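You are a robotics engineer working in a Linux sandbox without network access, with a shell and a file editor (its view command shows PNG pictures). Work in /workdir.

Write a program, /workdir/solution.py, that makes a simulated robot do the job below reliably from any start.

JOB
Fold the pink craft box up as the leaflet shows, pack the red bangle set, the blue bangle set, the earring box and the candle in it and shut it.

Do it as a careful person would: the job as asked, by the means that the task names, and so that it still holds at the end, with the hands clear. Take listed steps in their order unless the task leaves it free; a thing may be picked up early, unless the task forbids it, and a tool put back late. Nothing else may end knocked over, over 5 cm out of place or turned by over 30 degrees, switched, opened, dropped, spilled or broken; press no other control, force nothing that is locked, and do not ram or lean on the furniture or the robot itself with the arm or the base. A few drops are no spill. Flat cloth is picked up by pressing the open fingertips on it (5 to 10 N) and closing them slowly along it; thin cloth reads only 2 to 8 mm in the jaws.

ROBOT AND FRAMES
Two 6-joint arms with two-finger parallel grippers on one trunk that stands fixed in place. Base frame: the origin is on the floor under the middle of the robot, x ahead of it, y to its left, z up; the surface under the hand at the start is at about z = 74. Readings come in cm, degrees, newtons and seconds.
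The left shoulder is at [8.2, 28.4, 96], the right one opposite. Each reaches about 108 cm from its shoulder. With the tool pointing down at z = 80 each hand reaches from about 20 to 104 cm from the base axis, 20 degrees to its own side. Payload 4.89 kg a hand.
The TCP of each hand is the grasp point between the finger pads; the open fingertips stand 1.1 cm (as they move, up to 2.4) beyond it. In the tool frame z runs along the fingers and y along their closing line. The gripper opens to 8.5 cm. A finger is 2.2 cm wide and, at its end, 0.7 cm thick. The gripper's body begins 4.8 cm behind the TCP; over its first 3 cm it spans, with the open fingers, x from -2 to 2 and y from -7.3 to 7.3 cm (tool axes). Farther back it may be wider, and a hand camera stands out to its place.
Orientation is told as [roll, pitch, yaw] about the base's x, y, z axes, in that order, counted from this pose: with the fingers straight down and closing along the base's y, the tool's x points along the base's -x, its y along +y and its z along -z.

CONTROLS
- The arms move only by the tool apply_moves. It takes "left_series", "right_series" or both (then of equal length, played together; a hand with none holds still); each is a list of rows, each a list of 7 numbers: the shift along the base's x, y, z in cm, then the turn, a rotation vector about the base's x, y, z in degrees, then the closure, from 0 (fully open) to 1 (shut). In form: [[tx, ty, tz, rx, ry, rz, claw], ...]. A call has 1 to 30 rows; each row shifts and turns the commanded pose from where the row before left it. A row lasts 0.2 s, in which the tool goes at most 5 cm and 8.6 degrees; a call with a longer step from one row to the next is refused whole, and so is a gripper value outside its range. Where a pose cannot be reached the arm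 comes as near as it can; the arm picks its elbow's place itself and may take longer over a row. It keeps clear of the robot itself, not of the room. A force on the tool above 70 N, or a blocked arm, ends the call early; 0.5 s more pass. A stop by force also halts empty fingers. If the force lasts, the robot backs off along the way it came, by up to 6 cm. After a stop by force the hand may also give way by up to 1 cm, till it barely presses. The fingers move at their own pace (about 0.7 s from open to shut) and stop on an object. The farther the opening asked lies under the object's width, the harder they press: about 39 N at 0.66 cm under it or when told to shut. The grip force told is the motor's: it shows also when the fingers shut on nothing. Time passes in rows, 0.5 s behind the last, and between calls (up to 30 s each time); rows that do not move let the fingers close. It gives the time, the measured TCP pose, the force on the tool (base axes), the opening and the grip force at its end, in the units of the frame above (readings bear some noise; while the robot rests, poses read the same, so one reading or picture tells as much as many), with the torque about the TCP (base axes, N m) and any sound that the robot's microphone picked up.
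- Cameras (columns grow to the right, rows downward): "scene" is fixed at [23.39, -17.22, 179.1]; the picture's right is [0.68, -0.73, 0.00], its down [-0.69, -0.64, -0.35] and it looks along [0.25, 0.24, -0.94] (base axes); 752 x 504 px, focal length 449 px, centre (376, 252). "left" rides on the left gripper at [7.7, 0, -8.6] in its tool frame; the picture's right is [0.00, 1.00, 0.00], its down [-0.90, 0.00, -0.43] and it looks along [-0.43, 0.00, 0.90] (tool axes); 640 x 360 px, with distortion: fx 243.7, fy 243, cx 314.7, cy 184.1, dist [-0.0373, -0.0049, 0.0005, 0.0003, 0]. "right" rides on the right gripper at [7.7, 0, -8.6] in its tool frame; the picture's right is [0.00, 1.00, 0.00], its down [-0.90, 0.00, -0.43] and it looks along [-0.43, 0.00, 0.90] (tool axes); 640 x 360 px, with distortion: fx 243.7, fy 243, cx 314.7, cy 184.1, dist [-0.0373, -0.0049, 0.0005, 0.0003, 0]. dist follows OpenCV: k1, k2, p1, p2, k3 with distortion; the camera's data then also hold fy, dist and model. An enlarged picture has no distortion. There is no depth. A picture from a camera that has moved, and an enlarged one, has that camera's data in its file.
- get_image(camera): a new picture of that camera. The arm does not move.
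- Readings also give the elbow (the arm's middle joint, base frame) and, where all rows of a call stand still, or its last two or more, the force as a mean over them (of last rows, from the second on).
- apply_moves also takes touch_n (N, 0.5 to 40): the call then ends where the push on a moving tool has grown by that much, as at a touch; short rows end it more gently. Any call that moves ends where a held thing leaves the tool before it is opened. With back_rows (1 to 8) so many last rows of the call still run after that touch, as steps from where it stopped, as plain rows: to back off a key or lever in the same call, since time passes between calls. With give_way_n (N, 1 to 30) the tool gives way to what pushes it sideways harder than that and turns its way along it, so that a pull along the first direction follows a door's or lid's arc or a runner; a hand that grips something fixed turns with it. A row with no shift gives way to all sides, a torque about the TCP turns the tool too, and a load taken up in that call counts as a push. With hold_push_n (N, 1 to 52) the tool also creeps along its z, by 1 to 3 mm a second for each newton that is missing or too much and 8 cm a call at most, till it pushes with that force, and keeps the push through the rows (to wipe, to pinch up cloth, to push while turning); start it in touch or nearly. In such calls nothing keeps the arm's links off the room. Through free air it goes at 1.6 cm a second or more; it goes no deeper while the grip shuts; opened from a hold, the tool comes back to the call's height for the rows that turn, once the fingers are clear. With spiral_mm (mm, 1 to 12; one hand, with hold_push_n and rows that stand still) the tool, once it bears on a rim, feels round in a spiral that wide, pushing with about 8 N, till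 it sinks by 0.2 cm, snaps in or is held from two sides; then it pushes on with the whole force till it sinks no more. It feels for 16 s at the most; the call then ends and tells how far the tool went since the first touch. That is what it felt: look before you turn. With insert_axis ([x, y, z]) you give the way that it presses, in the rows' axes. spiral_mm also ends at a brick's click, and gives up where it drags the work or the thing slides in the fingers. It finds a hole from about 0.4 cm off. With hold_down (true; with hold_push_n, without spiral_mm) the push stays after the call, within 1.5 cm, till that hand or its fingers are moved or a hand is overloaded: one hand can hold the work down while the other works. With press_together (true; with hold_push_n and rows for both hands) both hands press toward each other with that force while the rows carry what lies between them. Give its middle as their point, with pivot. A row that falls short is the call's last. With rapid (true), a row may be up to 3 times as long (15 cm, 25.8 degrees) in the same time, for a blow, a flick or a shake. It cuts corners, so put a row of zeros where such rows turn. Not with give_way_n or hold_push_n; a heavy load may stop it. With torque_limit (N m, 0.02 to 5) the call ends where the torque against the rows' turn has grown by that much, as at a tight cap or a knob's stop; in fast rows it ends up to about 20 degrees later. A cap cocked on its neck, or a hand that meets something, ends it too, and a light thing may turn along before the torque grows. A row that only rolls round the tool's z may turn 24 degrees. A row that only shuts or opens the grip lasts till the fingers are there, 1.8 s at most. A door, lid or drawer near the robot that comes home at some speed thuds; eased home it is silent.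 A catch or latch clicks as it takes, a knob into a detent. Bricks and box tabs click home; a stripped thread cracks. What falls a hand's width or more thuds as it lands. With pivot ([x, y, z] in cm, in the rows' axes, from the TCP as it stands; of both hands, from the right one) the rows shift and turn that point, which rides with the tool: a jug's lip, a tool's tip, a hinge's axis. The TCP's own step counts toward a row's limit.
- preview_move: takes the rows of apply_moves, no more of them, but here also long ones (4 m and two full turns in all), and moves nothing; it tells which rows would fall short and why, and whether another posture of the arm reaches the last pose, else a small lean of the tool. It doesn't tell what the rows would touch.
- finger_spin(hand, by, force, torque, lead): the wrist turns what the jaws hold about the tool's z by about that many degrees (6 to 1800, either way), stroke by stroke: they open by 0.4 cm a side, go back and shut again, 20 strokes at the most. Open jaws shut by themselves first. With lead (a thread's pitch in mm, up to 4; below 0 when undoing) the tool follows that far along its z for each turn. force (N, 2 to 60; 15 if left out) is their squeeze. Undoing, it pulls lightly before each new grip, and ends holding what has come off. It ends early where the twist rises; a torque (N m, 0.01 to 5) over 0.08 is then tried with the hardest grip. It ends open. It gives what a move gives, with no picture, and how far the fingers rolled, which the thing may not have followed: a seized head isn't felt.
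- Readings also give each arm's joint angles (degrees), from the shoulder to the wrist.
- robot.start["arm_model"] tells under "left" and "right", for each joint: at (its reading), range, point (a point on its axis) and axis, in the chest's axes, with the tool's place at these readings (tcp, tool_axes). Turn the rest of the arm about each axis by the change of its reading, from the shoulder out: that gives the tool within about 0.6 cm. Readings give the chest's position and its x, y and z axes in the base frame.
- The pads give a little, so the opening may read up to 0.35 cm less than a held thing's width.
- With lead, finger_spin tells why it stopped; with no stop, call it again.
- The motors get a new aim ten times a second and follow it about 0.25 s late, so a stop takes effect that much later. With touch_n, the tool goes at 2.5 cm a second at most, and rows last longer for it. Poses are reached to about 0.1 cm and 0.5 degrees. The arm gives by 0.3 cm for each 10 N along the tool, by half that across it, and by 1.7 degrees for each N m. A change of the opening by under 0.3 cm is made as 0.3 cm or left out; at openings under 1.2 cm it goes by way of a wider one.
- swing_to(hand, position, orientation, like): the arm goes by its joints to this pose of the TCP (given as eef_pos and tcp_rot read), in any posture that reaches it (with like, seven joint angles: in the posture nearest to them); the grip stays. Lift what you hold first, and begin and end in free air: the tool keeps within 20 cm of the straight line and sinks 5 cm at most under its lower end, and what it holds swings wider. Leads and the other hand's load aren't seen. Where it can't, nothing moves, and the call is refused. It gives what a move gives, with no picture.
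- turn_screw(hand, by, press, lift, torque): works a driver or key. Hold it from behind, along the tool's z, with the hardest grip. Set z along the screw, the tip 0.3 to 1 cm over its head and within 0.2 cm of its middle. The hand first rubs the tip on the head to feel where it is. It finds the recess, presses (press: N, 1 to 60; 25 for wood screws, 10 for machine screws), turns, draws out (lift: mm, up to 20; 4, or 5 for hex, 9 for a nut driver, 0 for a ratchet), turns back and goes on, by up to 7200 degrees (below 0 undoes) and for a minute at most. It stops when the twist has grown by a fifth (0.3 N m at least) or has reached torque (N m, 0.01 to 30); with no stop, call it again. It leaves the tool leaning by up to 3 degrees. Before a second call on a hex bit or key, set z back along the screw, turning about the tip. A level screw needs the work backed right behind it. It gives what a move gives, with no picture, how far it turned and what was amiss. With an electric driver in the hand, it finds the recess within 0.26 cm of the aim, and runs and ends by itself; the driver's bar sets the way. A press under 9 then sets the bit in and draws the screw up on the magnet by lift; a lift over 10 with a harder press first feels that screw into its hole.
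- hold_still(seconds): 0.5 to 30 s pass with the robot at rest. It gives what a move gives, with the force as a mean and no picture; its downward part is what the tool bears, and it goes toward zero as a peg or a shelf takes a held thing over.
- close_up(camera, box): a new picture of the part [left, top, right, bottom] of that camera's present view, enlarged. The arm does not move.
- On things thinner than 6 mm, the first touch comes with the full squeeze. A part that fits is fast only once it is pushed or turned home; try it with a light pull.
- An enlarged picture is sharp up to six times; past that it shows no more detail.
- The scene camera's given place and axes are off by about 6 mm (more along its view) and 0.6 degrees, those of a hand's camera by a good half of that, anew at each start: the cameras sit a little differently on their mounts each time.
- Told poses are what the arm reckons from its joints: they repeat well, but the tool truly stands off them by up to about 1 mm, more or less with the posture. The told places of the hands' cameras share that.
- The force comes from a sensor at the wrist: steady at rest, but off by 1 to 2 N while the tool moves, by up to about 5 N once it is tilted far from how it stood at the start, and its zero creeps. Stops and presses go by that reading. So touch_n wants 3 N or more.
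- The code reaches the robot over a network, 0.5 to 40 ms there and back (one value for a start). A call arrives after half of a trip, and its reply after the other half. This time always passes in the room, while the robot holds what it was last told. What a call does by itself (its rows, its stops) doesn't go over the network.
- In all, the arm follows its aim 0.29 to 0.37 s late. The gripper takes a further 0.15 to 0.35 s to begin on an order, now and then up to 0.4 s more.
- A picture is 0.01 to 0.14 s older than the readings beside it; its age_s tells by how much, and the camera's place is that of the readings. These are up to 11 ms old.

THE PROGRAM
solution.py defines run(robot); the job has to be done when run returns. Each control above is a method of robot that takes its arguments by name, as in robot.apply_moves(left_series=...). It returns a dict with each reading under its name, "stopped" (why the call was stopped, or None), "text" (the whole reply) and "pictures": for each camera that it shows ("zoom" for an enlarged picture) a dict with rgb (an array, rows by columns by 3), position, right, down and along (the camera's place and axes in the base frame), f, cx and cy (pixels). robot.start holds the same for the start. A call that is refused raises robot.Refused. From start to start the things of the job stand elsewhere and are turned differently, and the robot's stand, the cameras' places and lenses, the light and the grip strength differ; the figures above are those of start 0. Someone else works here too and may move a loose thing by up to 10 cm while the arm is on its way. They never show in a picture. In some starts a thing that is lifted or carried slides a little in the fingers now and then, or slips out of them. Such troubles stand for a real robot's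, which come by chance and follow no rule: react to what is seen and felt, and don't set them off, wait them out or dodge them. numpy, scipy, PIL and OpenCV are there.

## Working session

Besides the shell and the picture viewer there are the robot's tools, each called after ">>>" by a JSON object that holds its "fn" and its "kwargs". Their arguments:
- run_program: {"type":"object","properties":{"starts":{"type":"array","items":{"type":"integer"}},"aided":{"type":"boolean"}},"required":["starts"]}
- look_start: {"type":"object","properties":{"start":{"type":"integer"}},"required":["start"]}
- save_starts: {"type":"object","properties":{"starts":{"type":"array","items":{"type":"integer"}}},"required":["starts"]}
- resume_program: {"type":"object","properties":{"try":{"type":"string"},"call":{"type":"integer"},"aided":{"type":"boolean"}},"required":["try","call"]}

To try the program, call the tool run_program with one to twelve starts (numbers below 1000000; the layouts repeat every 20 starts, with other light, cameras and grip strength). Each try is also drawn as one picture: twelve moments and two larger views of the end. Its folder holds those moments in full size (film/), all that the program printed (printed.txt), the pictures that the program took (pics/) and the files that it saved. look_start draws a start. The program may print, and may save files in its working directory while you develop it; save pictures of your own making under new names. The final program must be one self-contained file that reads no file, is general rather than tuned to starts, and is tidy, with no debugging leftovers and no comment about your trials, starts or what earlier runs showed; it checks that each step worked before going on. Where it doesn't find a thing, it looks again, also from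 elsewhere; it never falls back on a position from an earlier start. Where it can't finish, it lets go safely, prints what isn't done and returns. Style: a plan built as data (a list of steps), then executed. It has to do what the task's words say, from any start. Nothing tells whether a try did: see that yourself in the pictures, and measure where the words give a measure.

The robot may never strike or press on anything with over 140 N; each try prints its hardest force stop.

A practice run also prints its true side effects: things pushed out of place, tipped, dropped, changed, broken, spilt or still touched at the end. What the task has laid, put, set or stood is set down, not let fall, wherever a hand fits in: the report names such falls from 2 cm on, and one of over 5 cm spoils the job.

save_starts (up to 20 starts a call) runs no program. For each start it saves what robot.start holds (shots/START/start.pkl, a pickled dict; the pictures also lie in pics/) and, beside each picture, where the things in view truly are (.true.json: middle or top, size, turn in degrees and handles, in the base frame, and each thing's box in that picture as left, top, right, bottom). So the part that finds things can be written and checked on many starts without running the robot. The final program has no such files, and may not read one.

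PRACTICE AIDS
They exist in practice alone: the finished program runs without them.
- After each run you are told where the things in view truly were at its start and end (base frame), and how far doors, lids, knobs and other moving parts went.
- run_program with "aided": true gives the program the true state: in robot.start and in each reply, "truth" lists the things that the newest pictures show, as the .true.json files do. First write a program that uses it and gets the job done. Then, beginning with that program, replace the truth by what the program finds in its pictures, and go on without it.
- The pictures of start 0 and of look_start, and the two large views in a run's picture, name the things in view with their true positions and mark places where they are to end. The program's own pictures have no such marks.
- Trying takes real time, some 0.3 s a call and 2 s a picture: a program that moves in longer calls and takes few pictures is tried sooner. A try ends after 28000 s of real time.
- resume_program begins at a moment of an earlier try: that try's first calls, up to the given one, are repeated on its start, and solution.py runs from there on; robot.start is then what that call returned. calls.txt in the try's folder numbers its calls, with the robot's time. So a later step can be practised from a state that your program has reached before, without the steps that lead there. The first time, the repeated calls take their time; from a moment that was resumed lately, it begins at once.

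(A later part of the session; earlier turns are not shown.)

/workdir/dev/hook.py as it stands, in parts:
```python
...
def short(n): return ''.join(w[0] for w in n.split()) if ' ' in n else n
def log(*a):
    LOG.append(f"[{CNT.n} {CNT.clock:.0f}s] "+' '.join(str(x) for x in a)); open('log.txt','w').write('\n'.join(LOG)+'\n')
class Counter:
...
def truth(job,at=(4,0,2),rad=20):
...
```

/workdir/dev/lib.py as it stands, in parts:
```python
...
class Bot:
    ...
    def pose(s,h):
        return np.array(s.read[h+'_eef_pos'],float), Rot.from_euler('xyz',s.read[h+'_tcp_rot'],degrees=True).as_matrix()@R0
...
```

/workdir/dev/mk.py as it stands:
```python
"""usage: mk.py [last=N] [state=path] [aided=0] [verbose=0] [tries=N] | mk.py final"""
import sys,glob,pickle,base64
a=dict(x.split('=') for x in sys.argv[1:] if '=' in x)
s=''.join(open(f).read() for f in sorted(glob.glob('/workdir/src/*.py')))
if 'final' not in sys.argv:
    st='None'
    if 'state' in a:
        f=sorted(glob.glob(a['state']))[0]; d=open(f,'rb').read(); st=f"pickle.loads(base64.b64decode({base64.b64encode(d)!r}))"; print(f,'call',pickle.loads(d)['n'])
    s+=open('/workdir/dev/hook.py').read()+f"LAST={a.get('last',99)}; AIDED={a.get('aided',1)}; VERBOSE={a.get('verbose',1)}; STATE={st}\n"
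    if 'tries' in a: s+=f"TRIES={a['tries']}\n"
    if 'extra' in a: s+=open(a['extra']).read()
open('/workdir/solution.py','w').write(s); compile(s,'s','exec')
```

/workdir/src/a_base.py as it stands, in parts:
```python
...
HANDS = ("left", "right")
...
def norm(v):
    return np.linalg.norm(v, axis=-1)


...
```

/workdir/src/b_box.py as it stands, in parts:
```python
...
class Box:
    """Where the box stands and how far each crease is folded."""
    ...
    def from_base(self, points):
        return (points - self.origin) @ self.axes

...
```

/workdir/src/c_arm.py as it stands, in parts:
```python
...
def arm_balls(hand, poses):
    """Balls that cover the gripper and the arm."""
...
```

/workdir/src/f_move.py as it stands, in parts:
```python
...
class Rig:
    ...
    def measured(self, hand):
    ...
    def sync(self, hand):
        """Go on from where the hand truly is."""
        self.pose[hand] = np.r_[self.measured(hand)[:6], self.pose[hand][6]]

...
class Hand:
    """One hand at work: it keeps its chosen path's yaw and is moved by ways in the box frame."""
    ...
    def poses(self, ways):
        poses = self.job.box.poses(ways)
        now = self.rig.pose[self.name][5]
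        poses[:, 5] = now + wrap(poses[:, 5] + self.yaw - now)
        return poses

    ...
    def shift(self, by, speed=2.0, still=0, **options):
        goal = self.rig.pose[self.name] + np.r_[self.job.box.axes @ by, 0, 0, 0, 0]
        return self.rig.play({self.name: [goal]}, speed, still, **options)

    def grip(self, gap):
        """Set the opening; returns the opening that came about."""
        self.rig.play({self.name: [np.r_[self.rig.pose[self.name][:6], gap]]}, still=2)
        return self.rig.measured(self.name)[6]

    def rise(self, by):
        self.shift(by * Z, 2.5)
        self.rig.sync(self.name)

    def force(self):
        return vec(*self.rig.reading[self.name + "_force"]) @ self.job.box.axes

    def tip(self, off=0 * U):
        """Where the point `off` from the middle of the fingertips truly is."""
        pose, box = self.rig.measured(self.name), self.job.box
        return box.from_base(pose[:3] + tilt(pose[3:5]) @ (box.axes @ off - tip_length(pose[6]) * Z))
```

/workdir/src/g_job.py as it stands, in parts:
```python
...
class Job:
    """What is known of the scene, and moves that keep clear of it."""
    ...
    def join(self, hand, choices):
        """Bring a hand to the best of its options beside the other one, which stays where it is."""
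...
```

```bash
cd /workdir && sed -n '/STEP 7/,/STEP 8/p' runs/036_start18/log.txt | cut -c1-170; sed -n '/STEP 8/,$p' runs/036_start18/log.txt | grep -v '  mv' | cut -c1-200
```

```text
[129 228s] STEP 7 roll the inner wall over the ears and lock its tabs real 397
[129 228s]  plan r [-16.66  -3.28  12.16 -15.   -10.    90.     5.2 ] l [ 7.33  0.   10.46 24.    0.    0.    8.52] 0.1s
[130 231s]    mv r 10 [ 21.51 -31.05  21.95] F [-0.42  0.91 -1.6 ] w 0.0 23.5
[131 234s]    mv l 14 [ 7.43  0.13 10.39] F [-0.52 -0.31 -1.4 ] w 8.53 0.0
[132 237s]    mv r 12 [-16.61  -3.28  12.22] F [-0.05  0.09 -1.1 ] w 5.2 0.1
[135 237s]  look [] [ 39.37   4.72 -30.69] err [-0.03  0.06 -0.15] fw=41/43 wt=18/4 iw=18/31 ls=71/70 lfe=83 lbe=82/83 rs=69/69 rfe=84/83 rbe=83/84
[136 240s]    mv l 6 [ 7.36 -0.05  5.79] F [0.57 0.22 3.  ] w 8.63 0.6
[137 242s]    mv l 6 [7.47 0.   4.26] F [ 0.19 -0.7  12.6 ] w 8.79 0.0
[138 243s]    mv l 6 [ 7.54 -0.04  4.02] F [ 0.24 -0.21 17.5 ] w 8.79 0.1
[139 245s]    mv r 4 [-16.78  -3.25   7.55] F [-0.46  0.19 -0.5 ] w 5.2 0.0
[140 248s]    mv r 11 [-7.8  -3.19  6.8 ] F [-3.02  0.19  0.6 ] w 5.25 0.3
[141 250s]    mv r 8 [-6.29 -3.32  6.12] F [-0.6 -3.5 11.5] w 3.85 2.4
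[142 253s]    mv r 10 [-5.78 -3.23  5.8 ] F [ 6.72 -3.69 35.  ] w 2.65 15.9
[143 256s]    mv r 7 [-6.6  -3.19  4.93] F [-0.01  1.39 11.7 ] w 1.64 12.2
[144 258s]    mv r 7 [-6.85 -3.28  4.65] F [-2.4  0.9  7.5] w 0.91 28.9
[145 259s]    mv l 4 [ 7.24 -0.06  9.37] F [ 0.34  0.2  -1.7 ] w 8.53 0.0
[146 262s]    mv l 10 [-6.59  7.   10.08] F [ 0.52  0.31 -0.7 ] w 0.0 23.3
[147 263s]    mv l 3 [-6.57  7.    7.93] F [ 0.38  0.34 -0.4 ] w 0.0 23.3
[148 265s] TEXT heard: click, click
[148 265s]    mv l 6 [-6.44  7.02  6.99] F [-3.29 -2.88 35.5 ] w 0.0 23.3
[149 266s]    mv l 3 [-6.59  7.02 12.78] F [ 0.53  0.08 -0.5 ] w 0.0 23.7
[150 269s]    mv r 3 [-6.79 -3.3   4.4 ] F [-0.29  0.88 -0.9 ] w 2.47 0.1
[151 270s]    mv r 3 [-6.82 -3.43 11.31] F [ 0.19 -0.12 -1.5 ] w 2.47 0.1
[155 270s]  look ['fw'] [ 39.48   4.64 -30.81] err [-0.08  0.02 -0.15] fw=89/90 wt=93/79 iw=93/100 ls=80/89 lfe=82/90 lbe=82/83 rs=74/89 rfe=73/90 rbe=96/84
[155 270s] STEP 8 make room at the back real 466
[155 270s] STEP 8 make room at the back real 466
[155 270s]  plan l [ 0.    9.88  9.84  0.   10.1   0.    2.6 ] 0.0s
[159 273s]  look [] [ 39.46   4.66 -30.84] err [-0.05  0.02 -0.12] fw=89/90 wt=94/79 iw=94/100 ls=78/89 lfe=82 lbe=89/83 rs=74/89 rfe=82 rbe=95/84
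[167 282s]  look [] [ 34.73   7.93 -31.22] err [-0.02  0.03 -0.17] fw=89/90 wt=94/79 iw=94/100 ls=79/89 lfe=82 lbe=83/83 rs=72/89 rfe=84 rbe=92/84
[167 282s] STEP 9 fold the right wing real 482
[167 282s]  plan r [19.5  -9.4   8.58  0.   -4.5   0.    6.  ] l [19.5   4.18  8.8   0.   30.    0.    0.  ] 3.2s
[172 291s]  look [] [ 34.69   8.03 -31.46] err [ 0.07 -0.02  0.1 ] fw=89 wt=94 iw=94 ls=79/89 lfe=82 lbe=83/83 rs=72/89 rfe=84 rbe=92/84
[187 320s]  look ['rw'] [ 34.82   8.09 -31.4 ] err [ 0.06 -0.01  0.04] fw=89 wt=94 iw=94 ls=79/89 lfe=82 lbe=83/83 rs=72/89 rfe=84 rbe=92/84 rw=93/94
[187 320s] STEP 10 fold the left wing real 550
[187 320s]  plan l [19.5   9.4   8.58  0.    4.5   0.    6.  ] r [ 19.5   -3.81   8.78  -0.   -20.    90.     0.  ] 1.3s
[192 327s]  look [] [ 34.77   7.96 -31.32] err [ 0.03  0.13 -0.03] fw=89 wt=94 iw=94 ls=89/89 lfe=82 lbe=85/83 rs=78/89 rfe=84 rbe=87/84 rw=94/94
[207 356s]  look ['lw'] [ 34.8    7.96 -31.31] err [ 0.06  0.16 -0.13] fw=90 wt=94 iw=94 ls=89/89 lfe=82 lbe=84/83 lw=93/94 rs=81/89 rfe=84 rbe=83/84 rw=94/94
[207 356s] STEP 11 fold the flap real 614
[207 356s]  plan r [26.7   0.    8.58  4.5   0.   90.    6.  ] l [ 12.74   0.     8.78 -20.     0.     0.     0.  ] 1.4s
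[212 361s]  look [] [ 34.76   7.97 -31.21] err [ 0.09  0.17 -0.22] fw=90 wt=94/79 iw=94 ls=87/89 lfe=82 lbe=83/83 lw=93/94 rs=88/89 rfe=84 rbe=83/84 rw=94/94
[226 388s]  look ['flap'] [ 34.78   7.91 -31.14] err [ 0.07  0.19 -0.25] fw=88 wt=94/79 iw=94 flap=63/63 ls=87/89 lfe=82 lbe=83/83 lw=93/94 rs=89/89 rfe=84 rbe=83/84 rw=95/94
[226 388s] STEP 12 raise the back wall and the lid real 665
[226 388s]  plan r [28.02  0.    8.57 20.    0.   90.    3.2 ] l [ -2.74  -0.71   8.74 -19.5   33.77   0.     0.  ] 0.4s
[231 393s]  look [] [ 34.89   7.88 -31.27] err [-0.05  0.16 -0.19] fw=89/90 wt=93/79 iw=94/100 flap=64/63 ls=85/89 lfe=83 lbe=83/83 lw=92 rs=89/89 rfe=84/90 rbe=83/84 rw=95
[243 413s]  look ['bw'] [ 34.93   7.9  -31.41] err [-0.01  0.15 -0.27] fw=87/90 wt=93/79 iw=94/100 bw=36/35 lid=-1 flap=55/54 ls=86/89 lfe=83 lbe=86/83 lw=94 rs=89/89 rfe=85/90 rbe=86/84 rw=95
[243 413s] STEP 13 pack the red bangle set real 703
[243 413s]  plan r [-16.73  12.51   8.33   0.     0.    30.     7.8 ] 0.1s
[246 418s]  gift red bangle set False [-16.56  12.5 ] 0.67 err [ 0.02 -0.  ] z 74.9 tilt 0  [246]
[250 425s]  plan r [-2.64  3.2   8.54  0.    0.    0.    0.  ] 0.0s
[254 428s]  look [] [ 34.96   7.85 -31.49] err [-0.06  0.18 -0.19] fw=89/90 wt=94/79 iw=95/100 bw=34/35 flap=55 ls=87/89 lfe=85 lbe=86/83 lw=94/94 rs=90/89 rfe=85 rbe=86/84 rw=95
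[259 436s]  gift red bangle set True [-2.42  3.15] 0.65 err [-0.06  0.01] z 75.2 tilt 0  [259]
[259 436s] STEP 14 pack the blue bangle set real 732
[259 436s]  plan r [ 26.64 -22.49   8.33   0.     0.     0.     7.8 ] 0.1s
[261 440s]  gift blue bangle set False [ 26.61 -22.41] 0.74 err [ 0.04 -0.06] z 74.9 tilt 0  [261]
[265 446s]  plan r [ 3.01 -3.2   8.54  0.    0.    0.    0.  ] 0.0s
[269 450s]  look [] [ 34.98   7.79 -31.4 ] err [-0.12  0.22 -0.27] fw=88/90 wt=94/79 iw=95/100 bw=34/35 lid=1/0 flap=55 ls=86/89 lfe=85 lbe=88/83 lw=94 rs=90/89 rfe=79 rbe=84/84 rw=93/94
[274 459s]  gift blue bangle set True [ 2.67 -3.31] 0.47 err [ 0.04 -0.12] z 75.2 tilt 0  [274]
[274 459s] STEP 15 pack the earring box real 763
[274 459s]  plan l [ -0.17  23.62   8.46   0.     0.   -10.26   7.4 ] 0.0s
[276 460s]  gift earring box False [-0.04 23.4 ] 0.95 err [ 0.05 -0.21] z 74.9 tilt 0 -0.4 [276]
[280 467s]  plan l [3.79 3.5  8.62 0.   0.   0.   0.  ] 0.0s
[285 478s]  look [] [ 34.93   7.88 -31.34] err [-0.02  0.05 -0.08] fw=88/90 wt=94/79 iw=95/100 bw=36/34 lid=-1/0 flap=56 ls=88/89 lfe=85 lbe=88/83 lw=94/94 rs=88/89 rfe=79 rbe=83/84 rw=93
[290 486s]  gift earring box True [3.19 3.54] 0.93 err [ 0.1  -0.15] z 75.2 tilt 0 -0.4 [290]
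[290 486s] STEP 16 pack the candle real 798
[290 486s]  plan r [  8.54 -23.94   8.59   0.     0.     0.     7.  ] 0.1s
[292 488s]  gift candle False [  8.57 -23.91] 0.73 err [-0.08 -0.  ] z 74.9 tilt 0  [292]
[296 495s]  plan r [-3.1  -3.6   8.69  0.    0.    0.    0.  ] 0.0s
[301 501s]  look [] [ 34.99   7.93 -31.19] err [-0.04  0.13 -0.32] fw=90/90 wt=94/79 iw=95/100 bw=34/34 flap=56 ls=86/89 lfe=85 lbe=88/83 lw=94 rs=90/89 rfe=74 rbe=85/84 rw=94/94
[306 509s]  gift candle True [-2.73 -3.73] 0.51 err [-0.07 -0.05] z 75.2 tilt 0  [306]
[306 509s] STEP 17 shut the lid real 834
[306 509s]  plan r [27.54  0.   15.92 15.    0.   90.    6.  ] l [ -9.89   0.     9.61 -20.     0.     0.     8.52] 0.0s
[311 517s]  look [] [ 34.91   7.82 -30.99] err [-0.08  0.13 -0.22] fw=88/90 wt=94/79 iw=95/100 bw=34 lid=1/0 flap=52/54 ls=89/89 lfe=85 lbe=88 lw=94/94 rs=88/89 rfe=80/90 rbe=86/84 rw=94/94
[324 545s]  look ['lid'] [ 35.1    8.19 -30.85] err [-0.03 -0.26  0.17] fw=89/90 wt=94/78 iw=95/100 bw=92/90 lid=94/90 flap=87/90 ls=95 lfe=86 lbe=88/90 lw=94/94 rs=87/89 rfe=82/90 rbe=86/90 rw=94/94
[324 545s] STEP 18 take the hands away real 910
[326 550s] END real 914
```

View /workdir/runs/036_start18/film.png

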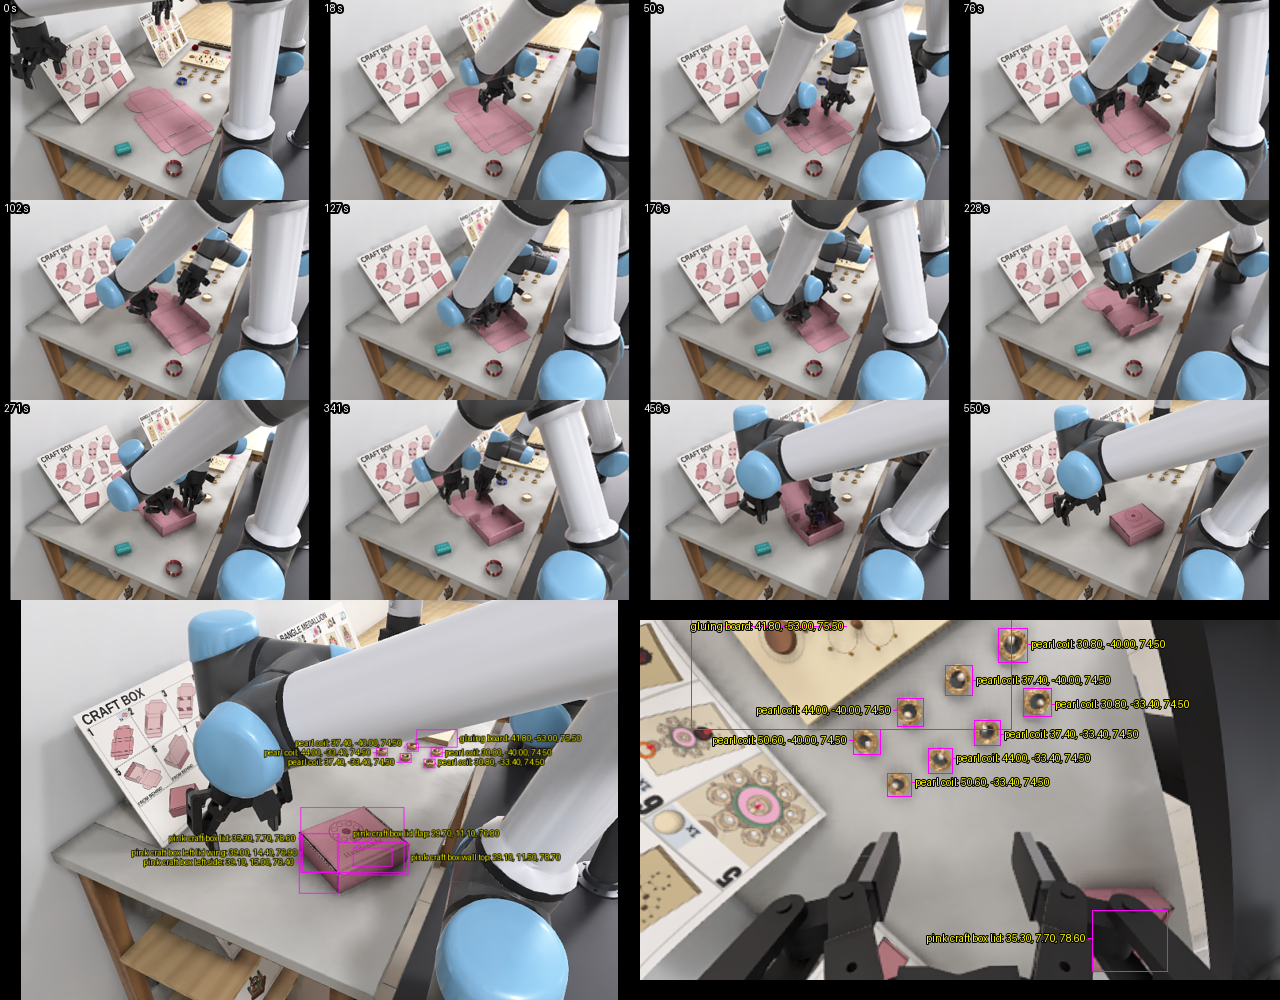

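```bash
cd /workdir && for r in 14 5; do sed -n '/STEP 7/,/STEP 8/p' runs/036_start$r/log.txt | cut -c1-170; done; sed -n '/STEP 8/,$p' runs/036_start14/log.txt | cut -c1-260
```

```text
[116 220s] STEP 7 roll the inner wall over the ears and lock its tabs real 378
[116 220s]  plan l [-16.83  -3.28  12.16 -15.   -10.    90.     5.2 ] r [  7.19   0.    10.51  16.     0.   180.     8.52] 0.1s
[117 222s]    mv l 4 [-16.82  -3.19  12.15] F [ 0.55 -0.2   1.7 ] w 5.25 0.1
[118 223s]    mv r 5 [ 7.22  0.02 10.48] F [0.58 0.08 0.3 ] w 8.51 0.0
[121 223s]  look [] [ 45.04   8.77 -39.  ] err [-0.03  0.13  0.26] fw=42/42 wt=17/7 iw=16/26 ls=72/72 lfe=83 lbe=83/83 rs=75/72 rfe=88/83 rbe=84/83
[122 226s]    mv r 6 [7.16 0.08 5.91] F [ 1.47 -0.23  4.4 ] w 8.55 0.8
[123 227s]    mv r 6 [7.21 0.07 4.32] F [1.3  0.15 9.9 ] w 8.81 0.4
[124 229s]    mv r 6 [7.29 0.16 3.96] F [ 1.38 -0.43 18.7 ] w 8.81 0.0
[125 231s]    mv l 4 [-16.9   -3.23   7.48] F [ 0.16 -0.51  2.  ] w 5.25 0.1
[126 234s]    mv l 11 [-7.82 -3.21  6.92] F [-1.36 -0.07  4.6 ] w 5.29 0.6
[127 237s]    mv l 8 [-6.32 -3.36  5.79] F [0.32 1.03 4.8 ] w 3.77 1.0
[128 239s] STOP stopped in row 10 (left hand): the held thing left the tool; the commanded pose is now the measured one
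[128 239s]    mv l 10 [-6.14 -3.41  4.38] F [1.16 1.58 0.9 ] w 2.29 3.9
[129 240s]    mv l 1 [-6.16 -3.4   4.36] F [2.98 1.25 3.3 ] w 2.26 2.7
[130 242s]    mv l 7 [-6.61 -3.36  4.5 ] F [4.03 3.13 2.7 ] w 1.41 23.8
[131 245s]    mv l 7 [-6.92 -3.39  4.29] F [0.41 1.24 0.2 ] w 0.93 17.7
[132 247s]    mv r 4 [7.16 0.01 9.38] F [ 0.77 -0.15  0.2 ] w 8.51 0.0
[133 250s]    mv r 10 [-6.61  6.98 10.18] F [ 0.14 -0.01 -0.5 ] w 0.0 27.4
[134 251s]    mv r 3 [-6.59  7.    7.92] F [ 0.23  0.19 -0.7 ] w 0.0 28.1
[135 253s]    mv r 6 [-6.59  7.03  7.2 ] F [  0.48 -10.29  39.  ] w 0.0 27.5
[136 255s] TEXT heard: click, click
[136 255s]    mv l 3 [-6.86 -3.43  4.32] F [0.07 0.7  0.2 ] w 1.33 0.0
[137 256s]    mv r 3 [-6.6   7.   12.23] F [-0.29  0.67 -1.4 ] w 0.0 27.6
[138 258s]    mv l 3 [-6.85 -3.42  4.32] F [-0.25  0.31  0.7 ] w 2.52 0.1
[139 259s]    mv l 3 [-6.87 -3.43 11.28] F [-0.5   0.62  0.  ] w 2.52 0.1
[142 259s]  look ['fw'] [ 45.06   8.95 -39.11] err [0.02 0.1  0.07] fw=90/89 wt=95/88 iw=95/91 ls=81/89 lfe=84/90 lbe=86/83 rs=75/89 rfe=85/90 rbe=91/83
[142 259s] STEP 8 make room at the back real 444
[117 218s] STEP 7 roll the inner wall over the ears and lock its tabs real 375
[117 218s]  plan r [-16.66  -3.28  12.16 -15.   -10.    90.     5.2 ] l [  7.05   0.    10.54   8.     0.   180.     8.52] 0.2s
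[118 220s]    mv r 4 [-16.61  -3.29  12.21] F [-0.35 -0.68  0.3 ] w 5.21 0.1
[119 223s]    mv l 14 [ 7.02  0.01 10.6 ] F [-0.48  0.33  0.6 ] w 8.51 0.1
[122 223s]  look [] [50.29 -9.2   3.71] err [ 0.12  0.04 -0.09] fw=43/42 wt=20/12 iw=13/22 ls=71/73 lfe=87 lbe=83/84 rs=72/73 rfe=85/82 rbe=83/83
[123 225s]    mv l 6 [ 7.12 -0.07  5.87] F [0.24 0.59 4.7 ] w 8.61 1.2
[124 227s]    mv l 6 [ 7.22 -0.1   4.26] F [ 0.63  1.96 14.9 ] w 8.8 0.0
[125 229s]    mv l 6 [ 7.28 -0.17  4.14] F [-1.02 -0.33 22.5 ] w 8.8 0.1
[126 230s]    mv r 4 [-16.77  -3.23   7.57] F [-0.34 -0.58  0.2 ] w 5.21 0.0
[127 233s]    mv r 11 [-7.84 -3.19  6.83] F [-3.11 -0.1   2.1 ] w 5.28 0.6
[128 236s]    mv r 8 [-6.26 -3.35  5.85] F [-0.8  -0.05  5.  ] w 3.95 0.8
[129 238s] STOP stopped in row 7 (right hand): the held thing left the tool; the commanded pose is now the measured one
[129 238s]    mv r 10 [-6.14 -3.41  4.4 ] F [2.25 0.76 2.3 ] w 2.32 1.4
[130 239s]    mv r 4 [-6.25 -3.41  4.36] F [ 1.88 -0.42  2.3 ] w 2.32 1.3
[131 241s]    mv r 7 [-6.5  -3.4   4.61] F [ 4.28 -0.38  2.9 ] w 1.12 20.5
[132 243s]    mv r 7 [-6.75 -3.38  4.3 ] F [3.92 0.15 1.2 ] w 0.91 23.5
[133 245s]    mv l 4 [ 7.02 -0.02 10.45] F [-0.08  0.31 -0.2 ] w 8.51 0.1
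[134 248s]    mv l 14 [-6.59  6.72 10.14] F [-0.09  0.11  0.8 ] w 0.0 23.8
[135 250s]    mv l 3 [-6.59  6.71  8.1 ] F [-0.49  0.13  0.8 ] w 0.0 23.3
[136 251s]    mv l 6 [-6.54  6.68  7.5 ] F [-4.82  4.52 39.3 ] w 0.0 20.7
[137 254s]    mv r 3 [-6.88 -3.42  4.18] F [ 0.37 -0.43  0.3 ] w 1.37 0.7
[138 256s]    mv r 3 [-6.87 -3.42  4.2 ] F [ 0.09 -0.11  2.8 ] w 0.91 23.1
[139 257s]    mv r 3 [-6.87 -3.41  4.17] F [-0.5   0.03  0.7 ] w 1.31 0.0
[140 259s]    mv r 3 [-6.82 -3.41  4.19] F [-0.92 -0.24  0.2 ] w 1.73 0.1
[141 261s] TEXT heard: click, click
[141 261s]    mv r 3 [-6.83 -3.4   4.2 ] F [-0.02 -0.3   3.3 ] w 0.97 22.4
[142 262s]    mv l 3 [-6.66  6.72 12.78] F [-0.01 -0.1  -0.2 ] w 0.0 23.8
[143 265s]    mv r 3 [-6.86 -3.41  4.21] F [-1.32 -0.32  0.5 ] w 2.43 0.1
[144 266s]    mv r 3 [-6.9  -3.43 11.19] F [-1.2  -0.02  0.  ] w 2.43 0.0
[147 266s]  look ['fw'] [50.16 -9.28  3.52] err [ 0.06 -0.03 -0.14] fw=91/90 wt=94/80 iw=94/99 ls=61/91 lfe=85/90 lbe=97/80 rs=72/91 rfe=83/90 rbe=91/78
[147 266s] STEP 8 make room at the back real 453
[142 259s] STEP 8 make room at the back real 444
[142 259s]  plan l [  0.   -10.74   9.65   0.   -15.25   0.     2.6 ] 0.0s
[143 264s] TEXT left hand out of reach, approached as far as the arm can: row 16 (row 16: the arm would meet the other arm; short by 1.1 cm and 0.0 degrees)
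[143 264s]    mv l 18 [-3.24 -6.75  9.59] F [-0.43  1.32  0.8 ] w 2.52 0.1
[144 264s] TEXT left hand out of reach, approached as far as the arm can: row 1 (row 1: the arm would meet the other arm; short by 2.6 cm and 0.0 degrees)
[144 264s]    mv l 3 [-3.24 -6.72  9.59] F [-0.6   1.06  0.8 ] w 2.52 0.1
[145 265s] TEXT left hand out of reach, approached as far as the arm can: row 1 (row 1: the arm would meet the other arm; short by 2.6 cm and 0.0 degrees)
[145 265s]    mv l 3 [-3.24 -6.72  9.59] F [-0.15  1.3   0.6 ] w 2.52 0.2
[145 265s] TROUBLE the left hand does not get to its place
[146 266s] TEXT left hand out of reach, approached as far as the arm can: row 1 (row 1: the arm would meet the other arm; short by 1.5 cm and 0.0 degrees)
[146 266s]    mv l 2 [-3.24 -6.72  9.59] F [-0.28  1.45  0.3 ] w 2.52 0.1
[147 267s]    mv r 2 [-6.52  6.83 15.23] F [-0.19  0.23 -0.9 ] w 0.0 28.1
[147 267s] END real 451
```

```bash
cd /workdir && cat > dev/xlib.py <<'E'
def setup(robot,n,box=None):
    global CNT
    CNT=Counter(robot,n); job=Job(CNT)
    if box: job.box=Box(*box,job.box.table,job.box.angles)
    for h in HANDS: job.rig.sync(h); job.rig.pose[h][6]=job.rig.measured(h)[6]
    return job
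def T(job,tag='',names=('front wall','wall top','inner wall','left side','right side','left front ear','right front ear')):
    ang={}
    for cam in ('left','right','scene'):
        for t in CNT.close_up(camera=cam,box=[160,90,480,270]).get('truth') or [] if cam!='scene' else []:
            if 'now' in t: ang[t['name'][15:]]=t['now']
        if all(n in ang for n in names[:3]): break
    else: ang={**truth(job)[1],**ang}
    log(' T',tag,' '.join(f"{short(n)}={ang[n]:.1f}" for n in names if n in ang),*[f"{h[0]} {H(job,h).tip()} F{H(job,h).force()}" for h in HANDS])
def H(job,h):
    p=job.rig.pose[h].copy(); p[5]-=job.box.heading; return Hand(job,h,p[None],0)
E
cat > /tmp/x.py <<'E'
exec(open('dev/xlib.py').read()) if 0 else None
E
cat dev/xlib.py > /tmp/x.py; cat >> /tmp/x.py <<'E'
def run(robot):
    job=setup(robot,135,(50.29,-9.2,3.71)); w,p=H(job,'right'),H(job,'left'); job.rig.pose['right'][6]=.3; job.rig.pose['left'][6]=0
    T(job,'start')
    p.shift(0*Z,still=5,hold_push_n=40,hold_down=True,insert_axis=[0,0,-1]); T(job,'40')
    w.shift(0*Z,still=6); T(job,'wait')
    for g in (1.3,1.7,2.2): w.grip(g); T(job,g)
    p.shift(0*Z,still=5,hold_push_n=50,hold_down=True,insert_axis=[0,0,-1]); T(job,'50')
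    for g in (1.5,1.1,.3,1.3): w.grip(g); T(job,g)
E
python dev/mk.py state='runs/036_start5/state7_*' extra=/tmp/x.py verbose=0
```

```text
runs/036_start5/state7_117.pkl call 117
```

>>> {"fn": "resume_program", "kwargs": {"try": "036_start5", "call": 135, "aided": true}}

```text
start 5: the program ran to its end; ended at 267 s after 22 calls; force stops 0; side effects: craft box roll is still touched; picture: runs/037_start5/film.png
truly, at the start (base frame, cm): pink craft box middle [49.8, -9.0, 74.1], turned -87.0 degrees; bangle set middle [35.6, 11.1, 74.9], turned -89.0 degrees; pink craft box inside top [50.0, -9.0, 74.3], turned -87.0 degrees; bangle set middle [57.1, -31.7, 74.9], turned 58.0 degrees; earring box middle [67.0, 12.1, 74.9], turned -125.0 degrees; candle middle [45.9, -32.7, 74.9], turned 6.0 degrees; pearl coil middle [60.6, -48.4, 74.5], turned 170.0 degrees; pink craft box left back ear middle [58.5, 1.9, 74.1], turned to 0.0 degrees (shut 90.0, open 0.0); pink craft box left lid wing middle [67.8, 1.4, 74.1], turned to 0.0 degrees (shut 90.0, open 0.0); pearl coil middle [54.0, -48.4, 74.5], turned 40.0 degrees; pink craft box left side middle [49.2, 1.4, 74.1], turned to 0.0 degrees (shut 90.0, open 0.0); pearl coil middle [60.6, -55.0, 74.5], turned -80.0 degrees; pearl coil middle [54.0, -55.0, 74.5], turned -150.0 degrees; pearl coil middle [47.4, -48.4, 74.5], turned 110.0 degrees; pink craft box right back ear middle [59.8, -18.8, 74.1], turned to 0.0 degrees (shut 90.0, open 0.0); pink craft box back wall middle [59.2, -8.5, 74.1], turned to -0.0 degrees (shut 90.0, open 0.0)
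truly, at the end (base frame, cm): pink craft box middle [50.3, -9.3, 74.2], turned -87.0 degrees; bangle set middle [35.6, 11.1, 74.9], turned -89.0 degrees; pink craft box inside top [50.5, -9.3, 74.3], turned -87.0 degrees; bangle set middle [57.1, -31.7, 74.9], turned 58.0 degrees; earring box middle [67.0, 12.1, 74.9], turned -125.0 degrees; candle middle [45.9, -32.7, 74.9], turned 6.0 degrees; pink craft box right front ear middle [43.8, -15.1, 76.5], turned to 90.0 degrees (shut 90.0, open 0.0); pink craft box wall top middle [43.5, -9.7, 78.8], turned to 69.5 degrees (shut 90.0, open 0.0); pink craft box inner wall middle [43.9, -9.7, 76.7], turned to 108.3 degrees (shut 90.0, open 0.0); pink craft box front wall middle [43.2, -9.7, 76.4], turned to 90.6 degrees (shut 90.0, open 0.0); pink craft box left front ear middle [43.2, -4.3, 76.5], turned to 90.0 degrees (shut 90.0, open 0.0); pink craft box left side middle [49.8, -1.1, 76.4], turned to 88.3 degrees (shut 90.0, open 0.0); pink craft box right side middle [50.8, -17.5, 76.4], turned to 88.3 degrees (shut 90.0, open 0.0); pink craft box right back ear middle [57.9, -14.6, 76.5], turned to 78.5 degrees (shut 90.0, open 0.0); pink craft box left back ear middle [57.2, -3.2, 76.5], turned to 80.4 degrees (shut 90.0, open 0.0); pink craft box back wall middle [59.7, -8.8, 74.2], turned to -0.0 degrees (shut 90.0, open 0.0)
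truly, parts that move: pink craft box left back ear turns from 90 (shut) to 0 (open) degrees: 0 at the start, -10.3 to 128.6 on the way, 80.4 at the end; pink craft box left lid wing turns from 90 (shut) to 0 (open) degrees: 0 at the start, 0 to 0 on the way, 0 at the end; pink craft box left side turns from 90 (shut) to 0 (open) degrees: 0 at the start, 0 to 139.6 on the way, 88.3 at the end; pink craft box right back ear turns from 90 (shut) to 0 (open) degrees: 0 at the start, -11.4 to 128.5 on the way, 78.5 at the end; pink craft box back wall turns from 90 (shut) to 0 (open) degrees: -0 at the start, -0.1 to 2.4 on the way, -0 at the end; pink craft box right lid wing turns from 90 (shut) to 0 (open) degrees: 0 at the start, 0 to 0 on the way, -0 at the end; pink craft box right side turns from 90 (shut) to 0 (open) degrees: 0 at the start, 0 to 140.2 on the way, 88.3 at the end; pink craft box right front ear turns from 90 (shut) to 0 (open) degrees: -0 at the start, -11.5 to 124.1 on the way, 90 at the end
```

```bash
cd /workdir && cat $(ls -d runs/* | tail -1)/log.txt | cut -c1-220
```

```text
[137 250s]  T start fw=90.5 wt=61.3 iw=118.2 ls=91.9 rs=91.9 lfe=89.9 rfe=89.9 l [-6.58  5.98  5.85] F[-0.49  0.13  0.8 ] r [-6.85 -2.97  1.95] F[-1.5  0.1  0.7]
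[139 251s]  T 40 fw=90.5 wt=65.7 iw=114.1 ls=91.9 rs=91.9 lfe=89.9 rfe=89.9 l [-6.51  5.95  5.25] F[-4.91  1.52 39.2 ] r [-6.87 -3.02  1.86] F[ 0.27 -2.02 -2.7 ]
[141 253s]  T wait fw=90.3 wt=67.2 iw=112.8 ls=91.9 rs=91.9 lfe=89.8 rfe=89.8 l [-6.5   5.95  5.23] F[-4.71  1.51 39.1 ] r [-6.86 -3.02  1.86] F[-0.03 -2.   -2.5 ]
[143 256s]  T 1.3 fw=90.5 wt=69.2 iw=109.1 ls=88.3 rs=88.3 lfe=90.0 rfe=90.0 l [-6.45  5.94  5.21] F[-3.33  1.12 38.2 ] r [-6.91 -3.01  1.86] F[-1.28  0.28  1.2 ]
[145 257s]  T 1.7 fw=90.5 wt=69.2 iw=109.0 ls=88.3 rs=88.3 lfe=90.0 rfe=90.0 l [-6.45  5.93  5.23] F[-3.12  1.3  38.1 ] r [-6.86 -3.01  1.89] F[-1.1   0.07  0.5 ]
[147 259s]  T 2.2 fw=90.5 wt=69.2 iw=108.9 ls=88.3 rs=88.3 lfe=90.0 rfe=90.0 l [-6.44  5.93  5.23] F[-3.05  0.9  38.  ] r [-6.9  -3.    1.83] F[-0.62 -0.26  1.1 ]
[149 260s]  T 50 fw=90.6 wt=69.4 iw=108.6 ls=88.3 rs=88.3 lfe=90.1 rfe=90.1 l [-6.42  5.92  5.2 ] F[-4.53  2.8  50.5 ] r [-6.87 -3.    1.88] F[-0.51 -0.07  0.9 ]
[151 262s]  T 1.5 fw=90.6 wt=69.4 iw=108.5 ls=88.3 rs=88.3 lfe=90.1 rfe=90.1 l [-6.42  5.92  5.2 ] F[-4.45  2.49 50.5 ] r [-6.88 -2.97  1.83] F[-0.74 -0.65  0.7 ]
[153 264s]  T 1.1 fw=90.5 wt=69.5 iw=108.4 ls=88.3 rs=88.3 lfe=90.0 rfe=90.0 l [-6.41  5.91  5.2 ] F[-4.37  2.09 50.5 ] r [-6.82 -2.96  1.87] F[-0.52 -0.27  0.5 ]
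[155 265s]  T 0.3 fw=90.5 wt=69.5 iw=108.4 ls=88.3 rs=88.3 lfe=90.0 rfe=90.0 l [-6.41  5.91  5.2 ] F[-4.59  1.9  50.8 ] r [-6.8  -2.96  1.86] F[1.67 2.5  0.8 ]
[157 267s]  T 1.3 fw=90.6 wt=69.5 iw=108.3 ls=88.3 rs=88.3 lfe=90.0 rfe=90.0 l [-6.41  5.91  5.2 ] F[-4.17  2.07 50.5 ] r [-6.8  -2.93  1.83] F[-1.46 -0.91  0.4 ]
```

```bash
cd /workdir && cat dev/xlib.py > /tmp/x.py; cat >> /tmp/x.py <<'E'
def run(robot):
    job=setup(robot,135,(50.29,-9.2,3.71)); w,p=H(job,'right'),H(job,'left'); job.rig.pose['right'][6]=.3; job.rig.pose['left'][6]=0
    p.shift(0*Z,still=5,hold_push_n=32,hold_down=True,insert_axis=[0,0,-1]); T(job,'32')
    for k in range(4): w.shift(-.4*Z,.2,still=2); T(job,k)
    w.grip(1.6); T(job,'open')
    p.shift(0*Z,still=5,hold_push_n=32,hold_down=True,insert_axis=[0,0,-1]); T(job,'32')
    p.rise(7); w.grip(2.5); w.rise(7); T(job,'end')
E
python dev/mk.py state='runs/036_start5/state7_*' extra=/tmp/x.py verbose=0
```

```text
runs/036_start5/state7_117.pkl call 117
```

>>> {"fn": "resume_program", "kwargs": {"try": "036_start5", "call": 135, "aided": true}}

```text
start 5: the program ran to its end; ended at 267 s after 19 calls; force stops 0; side effects: none; picture: runs/038_start5/film.png
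truly, at the start (base frame, cm): pink craft box middle [49.8, -9.0, 74.1], turned -87.0 degrees; bangle set middle [35.6, 11.1, 74.9], turned -89.0 degrees; pink craft box inside top [50.0, -9.0, 74.3], turned -87.0 degrees; bangle set middle [57.1, -31.7, 74.9], turned 58.0 degrees; earring box middle [67.0, 12.1, 74.9], turned -125.0 degrees; candle middle [45.9, -32.7, 74.9], turned 6.0 degrees; pearl coil middle [60.6, -48.4, 74.5], turned 170.0 degrees; pink craft box left back ear middle [58.5, 1.9, 74.1], turned to 0.0 degrees (shut 90.0, open 0.0); pink craft box left lid wing middle [67.8, 1.4, 74.1], turned to 0.0 degrees (shut 90.0, open 0.0); pearl coil middle [54.0, -48.4, 74.5], turned 40.0 degrees; pink craft box left side middle [49.2, 1.4, 74.1], turned to 0.0 degrees (shut 90.0, open 0.0); pearl coil middle [60.6, -55.0, 74.5], turned -80.0 degrees; pearl coil middle [54.0, -55.0, 74.5], turned -150.0 degrees; pearl coil middle [47.4, -48.4, 74.5], turned 110.0 degrees; pink craft box right back ear middle [59.8, -18.8, 74.1], turned to 0.0 degrees (shut 90.0, open 0.0); pink craft box back wall middle [59.2, -8.5, 74.1], turned to -0.0 degrees (shut 90.0, open 0.0)
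truly, at the end (base frame, cm): pink craft box middle [50.3, -9.2, 74.2], turned -86.0 degrees; bangle set middle [35.6, 11.1, 74.9], turned -89.0 degrees; pink craft box inside top [50.5, -9.2, 74.3], turned -86.0 degrees; bangle set middle [57.1, -31.7, 74.9], turned 58.0 degrees; earring box middle [67.0, 12.1, 74.9], turned -125.0 degrees; candle middle [45.9, -32.7, 74.9], turned 6.0 degrees; pink craft box wall top middle [43.5, -9.6, 78.8], turned to 70.3 degrees (shut 90.0, open 0.0); pink craft box inner wall middle [43.9, -9.6, 76.7], turned to 108.2 degrees (shut 90.0, open 0.0); pink craft box front wall middle [43.2, -9.7, 76.4], turned to 89.7 degrees (shut 90.0, open 0.0); pink craft box left front ear middle [43.2, -4.4, 76.3], turned to 89.6 degrees (shut 90.0, open 0.0); pink craft box right side middle [50.8, -17.3, 76.4], turned to 91.8 degrees (shut 90.0, open 0.0); pink craft box left side middle [49.8, -1.2, 76.4], turned to 91.8 degrees (shut 90.0, open 0.0); pink craft box right back ear middle [58.0, -14.3, 76.3], turned to 78.5 degrees (shut 90.0, open 0.0); pink craft box left back ear middle [57.2, -3.2, 76.3], turned to 80.4 degrees (shut 90.0, open 0.0); pink craft box back wall middle [59.7, -8.6, 74.2], turned to -0.1 degrees (shut 90.0, open 0.0); pink craft box lid middle [68.6, -8.1, 74.1], turned to 0.1 degrees (shut 90.0, open 0.0)
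truly, parts that move: pink craft box left back ear turns from 90 (shut) to 0 (open) degrees: 0 at the start, 0 to 80.4 on the way, 80.4 at the end; pink craft box left lid wing turns from 90 (shut) to 0 (open) degrees: 0 at the start, 0 to 0.1 on the way, 0.1 at the end; pink craft box left side turns from 90 (shut) to 0 (open) degrees: 0 at the start, 0 to 91.9 on the way, 91.8 at the end; pink craft box right back ear turns from 90 (shut) to 0 (open) degrees: 0 at the start, 0 to 78.5 on the way, 78.5 at the end; pink craft box back wall turns from 90 (shut) to 0 (open) degrees: -0 at the start, -0.1 to -0 on the way, -0.1 at the end; pink craft box wall top turns from 90 (shut) to 0 (open) degrees: 61.3 at the start, 61.3 to 72.5 on the way, 70.3 at the end; pink craft box inner wall turns from 90 (shut) to 0 (open) degrees: 118.2 at the start, 106.2 to 118.2 on the way, 108.2 at the end; pink craft box front wall turns from 90 (shut) to 0 (open) degrees: 90.5 at the start, 89.6 to 90.5 on the way, 89.7 at the end
```

```bash
cd /workdir && cat $(ls -d runs/* | tail -1)/log.txt | cut -c1-220
```

```text
[138 251s]  T 32 fw=90.5 wt=62.1 iw=117.5 ls=91.9 rs=91.9 lfe=89.9 l [-6.53  5.96  5.32] F[-3.65  0.94 32.1 ] r [-6.86 -3.01  1.88] F[-0.26 -2.39 -2.4 ]
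[140 253s]  T 0 fw=90.4 wt=65.5 iw=114.3 ls=91.9 rs=91.9 lfe=89.9 l [-6.51  5.94  5.28] F[-2.81 -0.12 30.9 ] r [-6.87 -3.03  1.77] F[-0.87 -1.05  4.5 ]
[142 255s]  T 1 fw=90.3 wt=67.7 iw=112.3 ls=91.9 rs=91.9 lfe=89.7 l [-6.51  5.94  5.25] F[-2.21 -0.16 29.8 ] r [-6.87 -3.03  1.75] F[-3.8  -1.36 15.7 ]
[144 256s]  T 2 fw=90.0 wt=70.1 iw=110.0 ls=91.9 rs=91.9 lfe=89.6 l [-6.51  5.94  5.23] F[-2.5   0.06 30.8 ] r [-6.87 -3.03  1.72] F[-6.06 -2.21 23.9 ]
[146 258s]  T 3 fw=89.9 wt=71.2 iw=108.9 ls=91.9 rs=91.9 lfe=89.6 l [-6.5   5.94  5.22] F[-1.71 -0.09 30.5 ] r [-6.83 -2.98  1.57] F[-8.15 -1.98 30.7 ]
[148 260s]  T open fw=89.6 wt=71.9 iw=106.7 ls=91.9 rs=91.9 lfe=89.6 l [-6.49  5.95  5.22] F[-3.1  0.1 30.9] r [-6.82 -2.98  1.61] F[-0.51 -0.17  1.1 ]
[150 262s]  T 32 fw=89.6 wt=72.5 iw=106.2 ls=91.9 rs=91.9 lfe=89.6 l [-6.49  5.94  5.21] F[-3.32  2.82 32.  ] r [-6.82 -2.97  1.61] F[-0.61 -0.16  1.1 ]
[154 267s]  T end fw=89.7 wt=70.3 iw=108.2 ls=91.8 rs=91.8 lfe=89.6 l [-6.65  5.98 10.84] F[-0.31 -0.18 -0.3 ] r [-6.84 -3.    8.65] F[-0.89  0.26 -0.1 ]
```

```bash
cd /workdir && sed -i 's/hold_push_n=32/hold_push_n=46/g' /tmp/x.py && python dev/mk.py state='runs/036_start5/state7_*' extra=/tmp/x.py verbose=0
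```

```text
runs/036_start5/state7_117.pkl call 117
```

>>> {"fn": "resume_program", "kwargs": {"try": "036_start5", "call": 135, "aided": true}}

```text
start 5: the program ran to its end; ended at 267 s after 19 calls; force stops 0; side effects: none; picture: runs/039_start5/film.png
truly, at the start (base frame, cm): pink craft box middle [49.8, -9.0, 74.1], turned -87.0 degrees; bangle set middle [35.6, 11.1, 74.9], turned -89.0 degrees; pink craft box inside top [50.0, -9.0, 74.3], turned -87.0 degrees; bangle set middle [57.1, -31.7, 74.9], turned 58.0 degrees; earring box middle [67.0, 12.1, 74.9], turned -125.0 degrees; candle middle [45.9, -32.7, 74.9], turned 6.0 degrees; pearl coil middle [60.6, -48.4, 74.5], turned 170.0 degrees; pink craft box left back ear middle [58.5, 1.9, 74.1], turned to 0.0 degrees (shut 90.0, open 0.0); pink craft box left lid wing middle [67.8, 1.4, 74.1], turned to 0.0 degrees (shut 90.0, open 0.0); pearl coil middle [54.0, -48.4, 74.5], turned 40.0 degrees; pink craft box left side middle [49.2, 1.4, 74.1], turned to 0.0 degrees (shut 90.0, open 0.0); pearl coil middle [60.6, -55.0, 74.5], turned -80.0 degrees; pearl coil middle [54.0, -55.0, 74.5], turned -150.0 degrees; pearl coil middle [47.4, -48.4, 74.5], turned 110.0 degrees; pink craft box right back ear middle [59.8, -18.8, 74.1], turned to 0.0 degrees (shut 90.0, open 0.0); pink craft box back wall middle [59.2, -8.5, 74.1], turned to -0.0 degrees (shut 90.0, open 0.0)
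truly, at the end (base frame, cm): pink craft box middle [50.3, -9.2, 74.2], turned -87.0 degrees; bangle set middle [35.6, 11.1, 74.9], turned -89.0 degrees; pink craft box inside top [50.5, -9.2, 74.3], turned -87.0 degrees; bangle set middle [57.1, -31.7, 74.9], turned 58.0 degrees; earring box middle [67.0, 12.1, 74.9], turned -125.0 degrees; candle middle [45.9, -32.7, 74.9], turned 6.0 degrees; pink craft box wall top middle [43.5, -9.6, 78.6], turned to 92.9 degrees (shut 90.0, open 0.0); pink craft box front wall middle [43.1, -9.7, 76.4], turned to 89.4 degrees (shut 90.0, open 0.0); pink craft box inner wall middle [43.9, -9.6, 76.4], turned to 86.2 degrees (shut 90.0, open 0.0); pink craft box left front ear middle [43.2, -4.4, 76.3], turned to 89.6 degrees (shut 90.0, open 0.0); pink craft box right side middle [50.8, -17.3, 76.4], turned to 91.0 degrees (shut 90.0, open 0.0); pink craft box left side middle [49.8, -1.2, 76.4], turned to 91.3 degrees (shut 90.0, open 0.0); pink craft box right back ear middle [57.9, -14.4, 76.4], turned to 78.5 degrees (shut 90.0, open 0.0); pink craft box left back ear middle [57.2, -3.2, 76.3], turned to 80.4 degrees (shut 90.0, open 0.0); pink craft box back wall middle [59.7, -8.7, 74.2], turned to -0.1 degrees (shut 90.0, open 0.0); pink craft box lid middle [68.6, -8.2, 74.1], turned to 0.0 degrees (shut 90.0, open 0.0)
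truly, parts that move: pink craft box left back ear turns from 90 (shut) to 0 (open) degrees: 0 at the start, 0 to 80.4 on the way, 80.4 at the end; pink craft box left lid wing turns from 90 (shut) to 0 (open) degrees: 0 at the start, 0 to 0.1 on the way, 0.1 at the end; pink craft box left side turns from 90 (shut) to 0 (open) degrees: 0 at the start, 0 to 91.9 on the way, 91.3 at the end; pink craft box right back ear turns from 90 (shut) to 0 (open) degrees: 0 at the start, 0 to 78.5 on the way, 78.5 at the end; pink craft box back wall turns from 90 (shut) to 0 (open) degrees: -0 at the start, -0.2 to -0 on the way, -0.1 at the end; pink craft box wall top turns from 90 (shut) to 0 (open) degrees: 61.3 at the start, 61.3 to 94.5 on the way, 92.9 at the end; pink craft box inner wall turns from 90 (shut) to 0 (open) degrees: 118.2 at the start, 86.1 to 118.2 on the way, 86.2 at the end; pink craft box front wall turns from 90 (shut) to 0 (open) degrees: 90.5 at the start, 89.4 to 90.6 on the way, 89.4 at the end
```

```bash
cd /workdir && cat $(ls -d runs/* | tail -1)/log.txt | cut -c1-220
```

```text
[138 251s]  T 32 fw=90.4 wt=66.3 iw=113.5 ls=91.9 rs=91.9 lfe=89.9 l [-6.5   5.95  5.25] F[-5.79  1.88 43.1 ] r [-6.87 -3.02  1.86] F[ 0.18 -1.82 -3.1 ]
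[140 253s]  T 0 fw=90.2 wt=68.5 iw=111.5 ls=91.9 rs=91.9 lfe=89.7 l [-6.49  5.93  5.23] F[-5.9   1.79 43.6 ] r [-6.87 -3.02  1.82] F[-0.47 -1.07  4.5 ]
[142 255s]  T 1 fw=89.9 wt=70.9 iw=109.2 ls=91.9 rs=91.9 lfe=89.6 l [-6.49  5.93  5.2 ] F[-5.82  1.38 45.4 ] r [-6.88 -3.03  1.79] F[-3.3  -1.39 15.4 ]
[143 256s] TEXT heard: click, click
[144 256s]  T 2 fw=90.4 wt=93.9 iw=86.7 ls=91.3 rs=91.0 lfe=89.8 l [-6.39  5.92  4.97] F[-3.07  2.1  44.7 ] r [-6.84 -3.02  1.5 ] F[-3.15 -2.2  18.6 ]
[146 258s]  T 3 fw=90.4 wt=93.9 iw=86.7 ls=91.3 rs=91.0 lfe=89.9 l [-6.38  5.92  4.97] F[-2.78  1.88 44.5 ] r [-6.84 -3.02  1.5 ] F[-6.08 -2.51 28.6 ]
[148 260s]  T open fw=90.5 wt=94.5 iw=86.1 ls=91.3 rs=91.0 lfe=90.0 l [-6.37  5.92  4.97] F[-3.55  2.43 45.  ] r [-6.83 -3.    1.46] F[-0.49  0.23  1.1 ]
[150 262s]  T 32 fw=90.6 wt=94.5 iw=86.1 ls=91.3 rs=91.0 lfe=90.0 l [-6.36  5.92  4.96] F[-4.19  1.87 45.4 ] r [-6.83 -3.    1.47] F[-0.61 -0.06  1.2 ]
[154 267s]  T end fw=89.4 wt=92.9 iw=86.2 ls=91.3 rs=91.0 lfe=89.6 l [-6.61  5.99 10.  ] F[-0.59  0.14 -0.3 ] r [-6.85 -3.02  8.55] F[-0.56  0.64  0.  ]
```

```bash
cd /workdir && cat > /tmp/t.py <<'E'
import pickle,glob
exec(''.join(open(f).read() for f in sorted(glob.glob('src/*.py'))))
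np.set_printoptions(precision=1,suppress=True,linewidth=200)
S=pickle.load(open('runs/036_start14/state8_142.pkl','rb')); box=Box(**S['box'])
print(S['pose'])
r=S['pose']['right']; l0=S['pose']['left']; g=box.poses([[0,-10.74,9.65,0,-15.25,0,2.6]])[0]
for t in np.linspace(0,1,11):
    l=l0+(g-l0)*t
    a,b=arm_balls('left',l[None])[0],arm_balls('right',r[None])[0]
    d=norm(a[:,None,:3]-b[None,:,:3])-a[:,None,3]-b[None,:,3]; i,j=np.unravel_index(d.argmin(),d.shape)
    print(round(t,1),box.from_base(l[:3]),round(d.min(),1),i,j,len(a))
E
python /tmp/t.py; cat runs/036_start14/calls.txt | tail -3; grep -h "meet the" runs/*/log.txt | cut -c1-200 | sort | uniq -c | head
```

```text
{'left': array([37.5, 10.4, 85.3, -6.3, -7.9, 50.9,  2.5]), 'right': array([ 44.3,  18.4,  86.3,  15.7,  19.4, 141. ,   0. ])}
0.0 [-6.8 -3.6 11.3] 2.5 29 24 52
0.1 [-6.1 -4.3 11.1] 1.8 29 24 52
0.2 [-5.4 -5.  11. ] 1.1 29 24 52
0.3 [-4.7 -5.7 10.8] 0.6 29 24 52
0.4 [-4.1 -6.5 10.6] 0.2 28 24 52
0.5 [-3.4 -7.2 10.5] -0.3 28 24 52
0.6 [-2.7 -7.9 10.3] -0.5 28 24 52
0.7 [-2.  -8.6 10.1] -0.7 28 24 52
0.8 [-1.4 -9.3 10. ] -0.6 28 24 52
0.9 [ -0.7 -10.    9.8] -0.3 28 24 52
1.0 [  0.  -10.7   9.7] 0.1 28 24 52
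145 265.3 s apply_moves
146 266.2 s apply_moves
147 267.3 s apply_moves
      1 [143 264s] TEXT left hand out of reach, approached as far as the arm can: row 16 (row 16: the arm would meet the other arm; short by 1.1 cm and 0.0 degrees)
      1 [144 264s] TEXT left hand out of reach, approached as far as the arm can: row 1 (row 1: the arm would meet the other arm; short by 2.6 cm and 0.0 degrees)
      1 [145 265s] TEXT left hand out of reach, approached as far as the arm can: row 1 (row 1: the arm would meet the other arm; short by 2.6 cm and 0.0 degrees)
      1 [146 266s] TEXT left hand out of reach, approached as far as the arm can: row 1 (row 1: the arm would meet the other arm; short by 1.5 cm and 0.0 degrees)
      1 [83 136s] TEXT right hand out of reach, approached as far as the arm can: row 11 (row 11: the arm would meet the robot's body; short by 1.0 cm and 7.0 degrees)
      1 [84 137s] TEXT right hand out of reach, approached as far as the arm can: row 1 (row 1: the arm would meet the robot's body; short by 1.0 cm and 7.0 degrees)
      1 [85 138s] TEXT right hand out of reach, approached as far as the arm can: row 1 (row 1: the arm would meet the robot's body; short by 1.1 cm and 7.0 degrees)
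```

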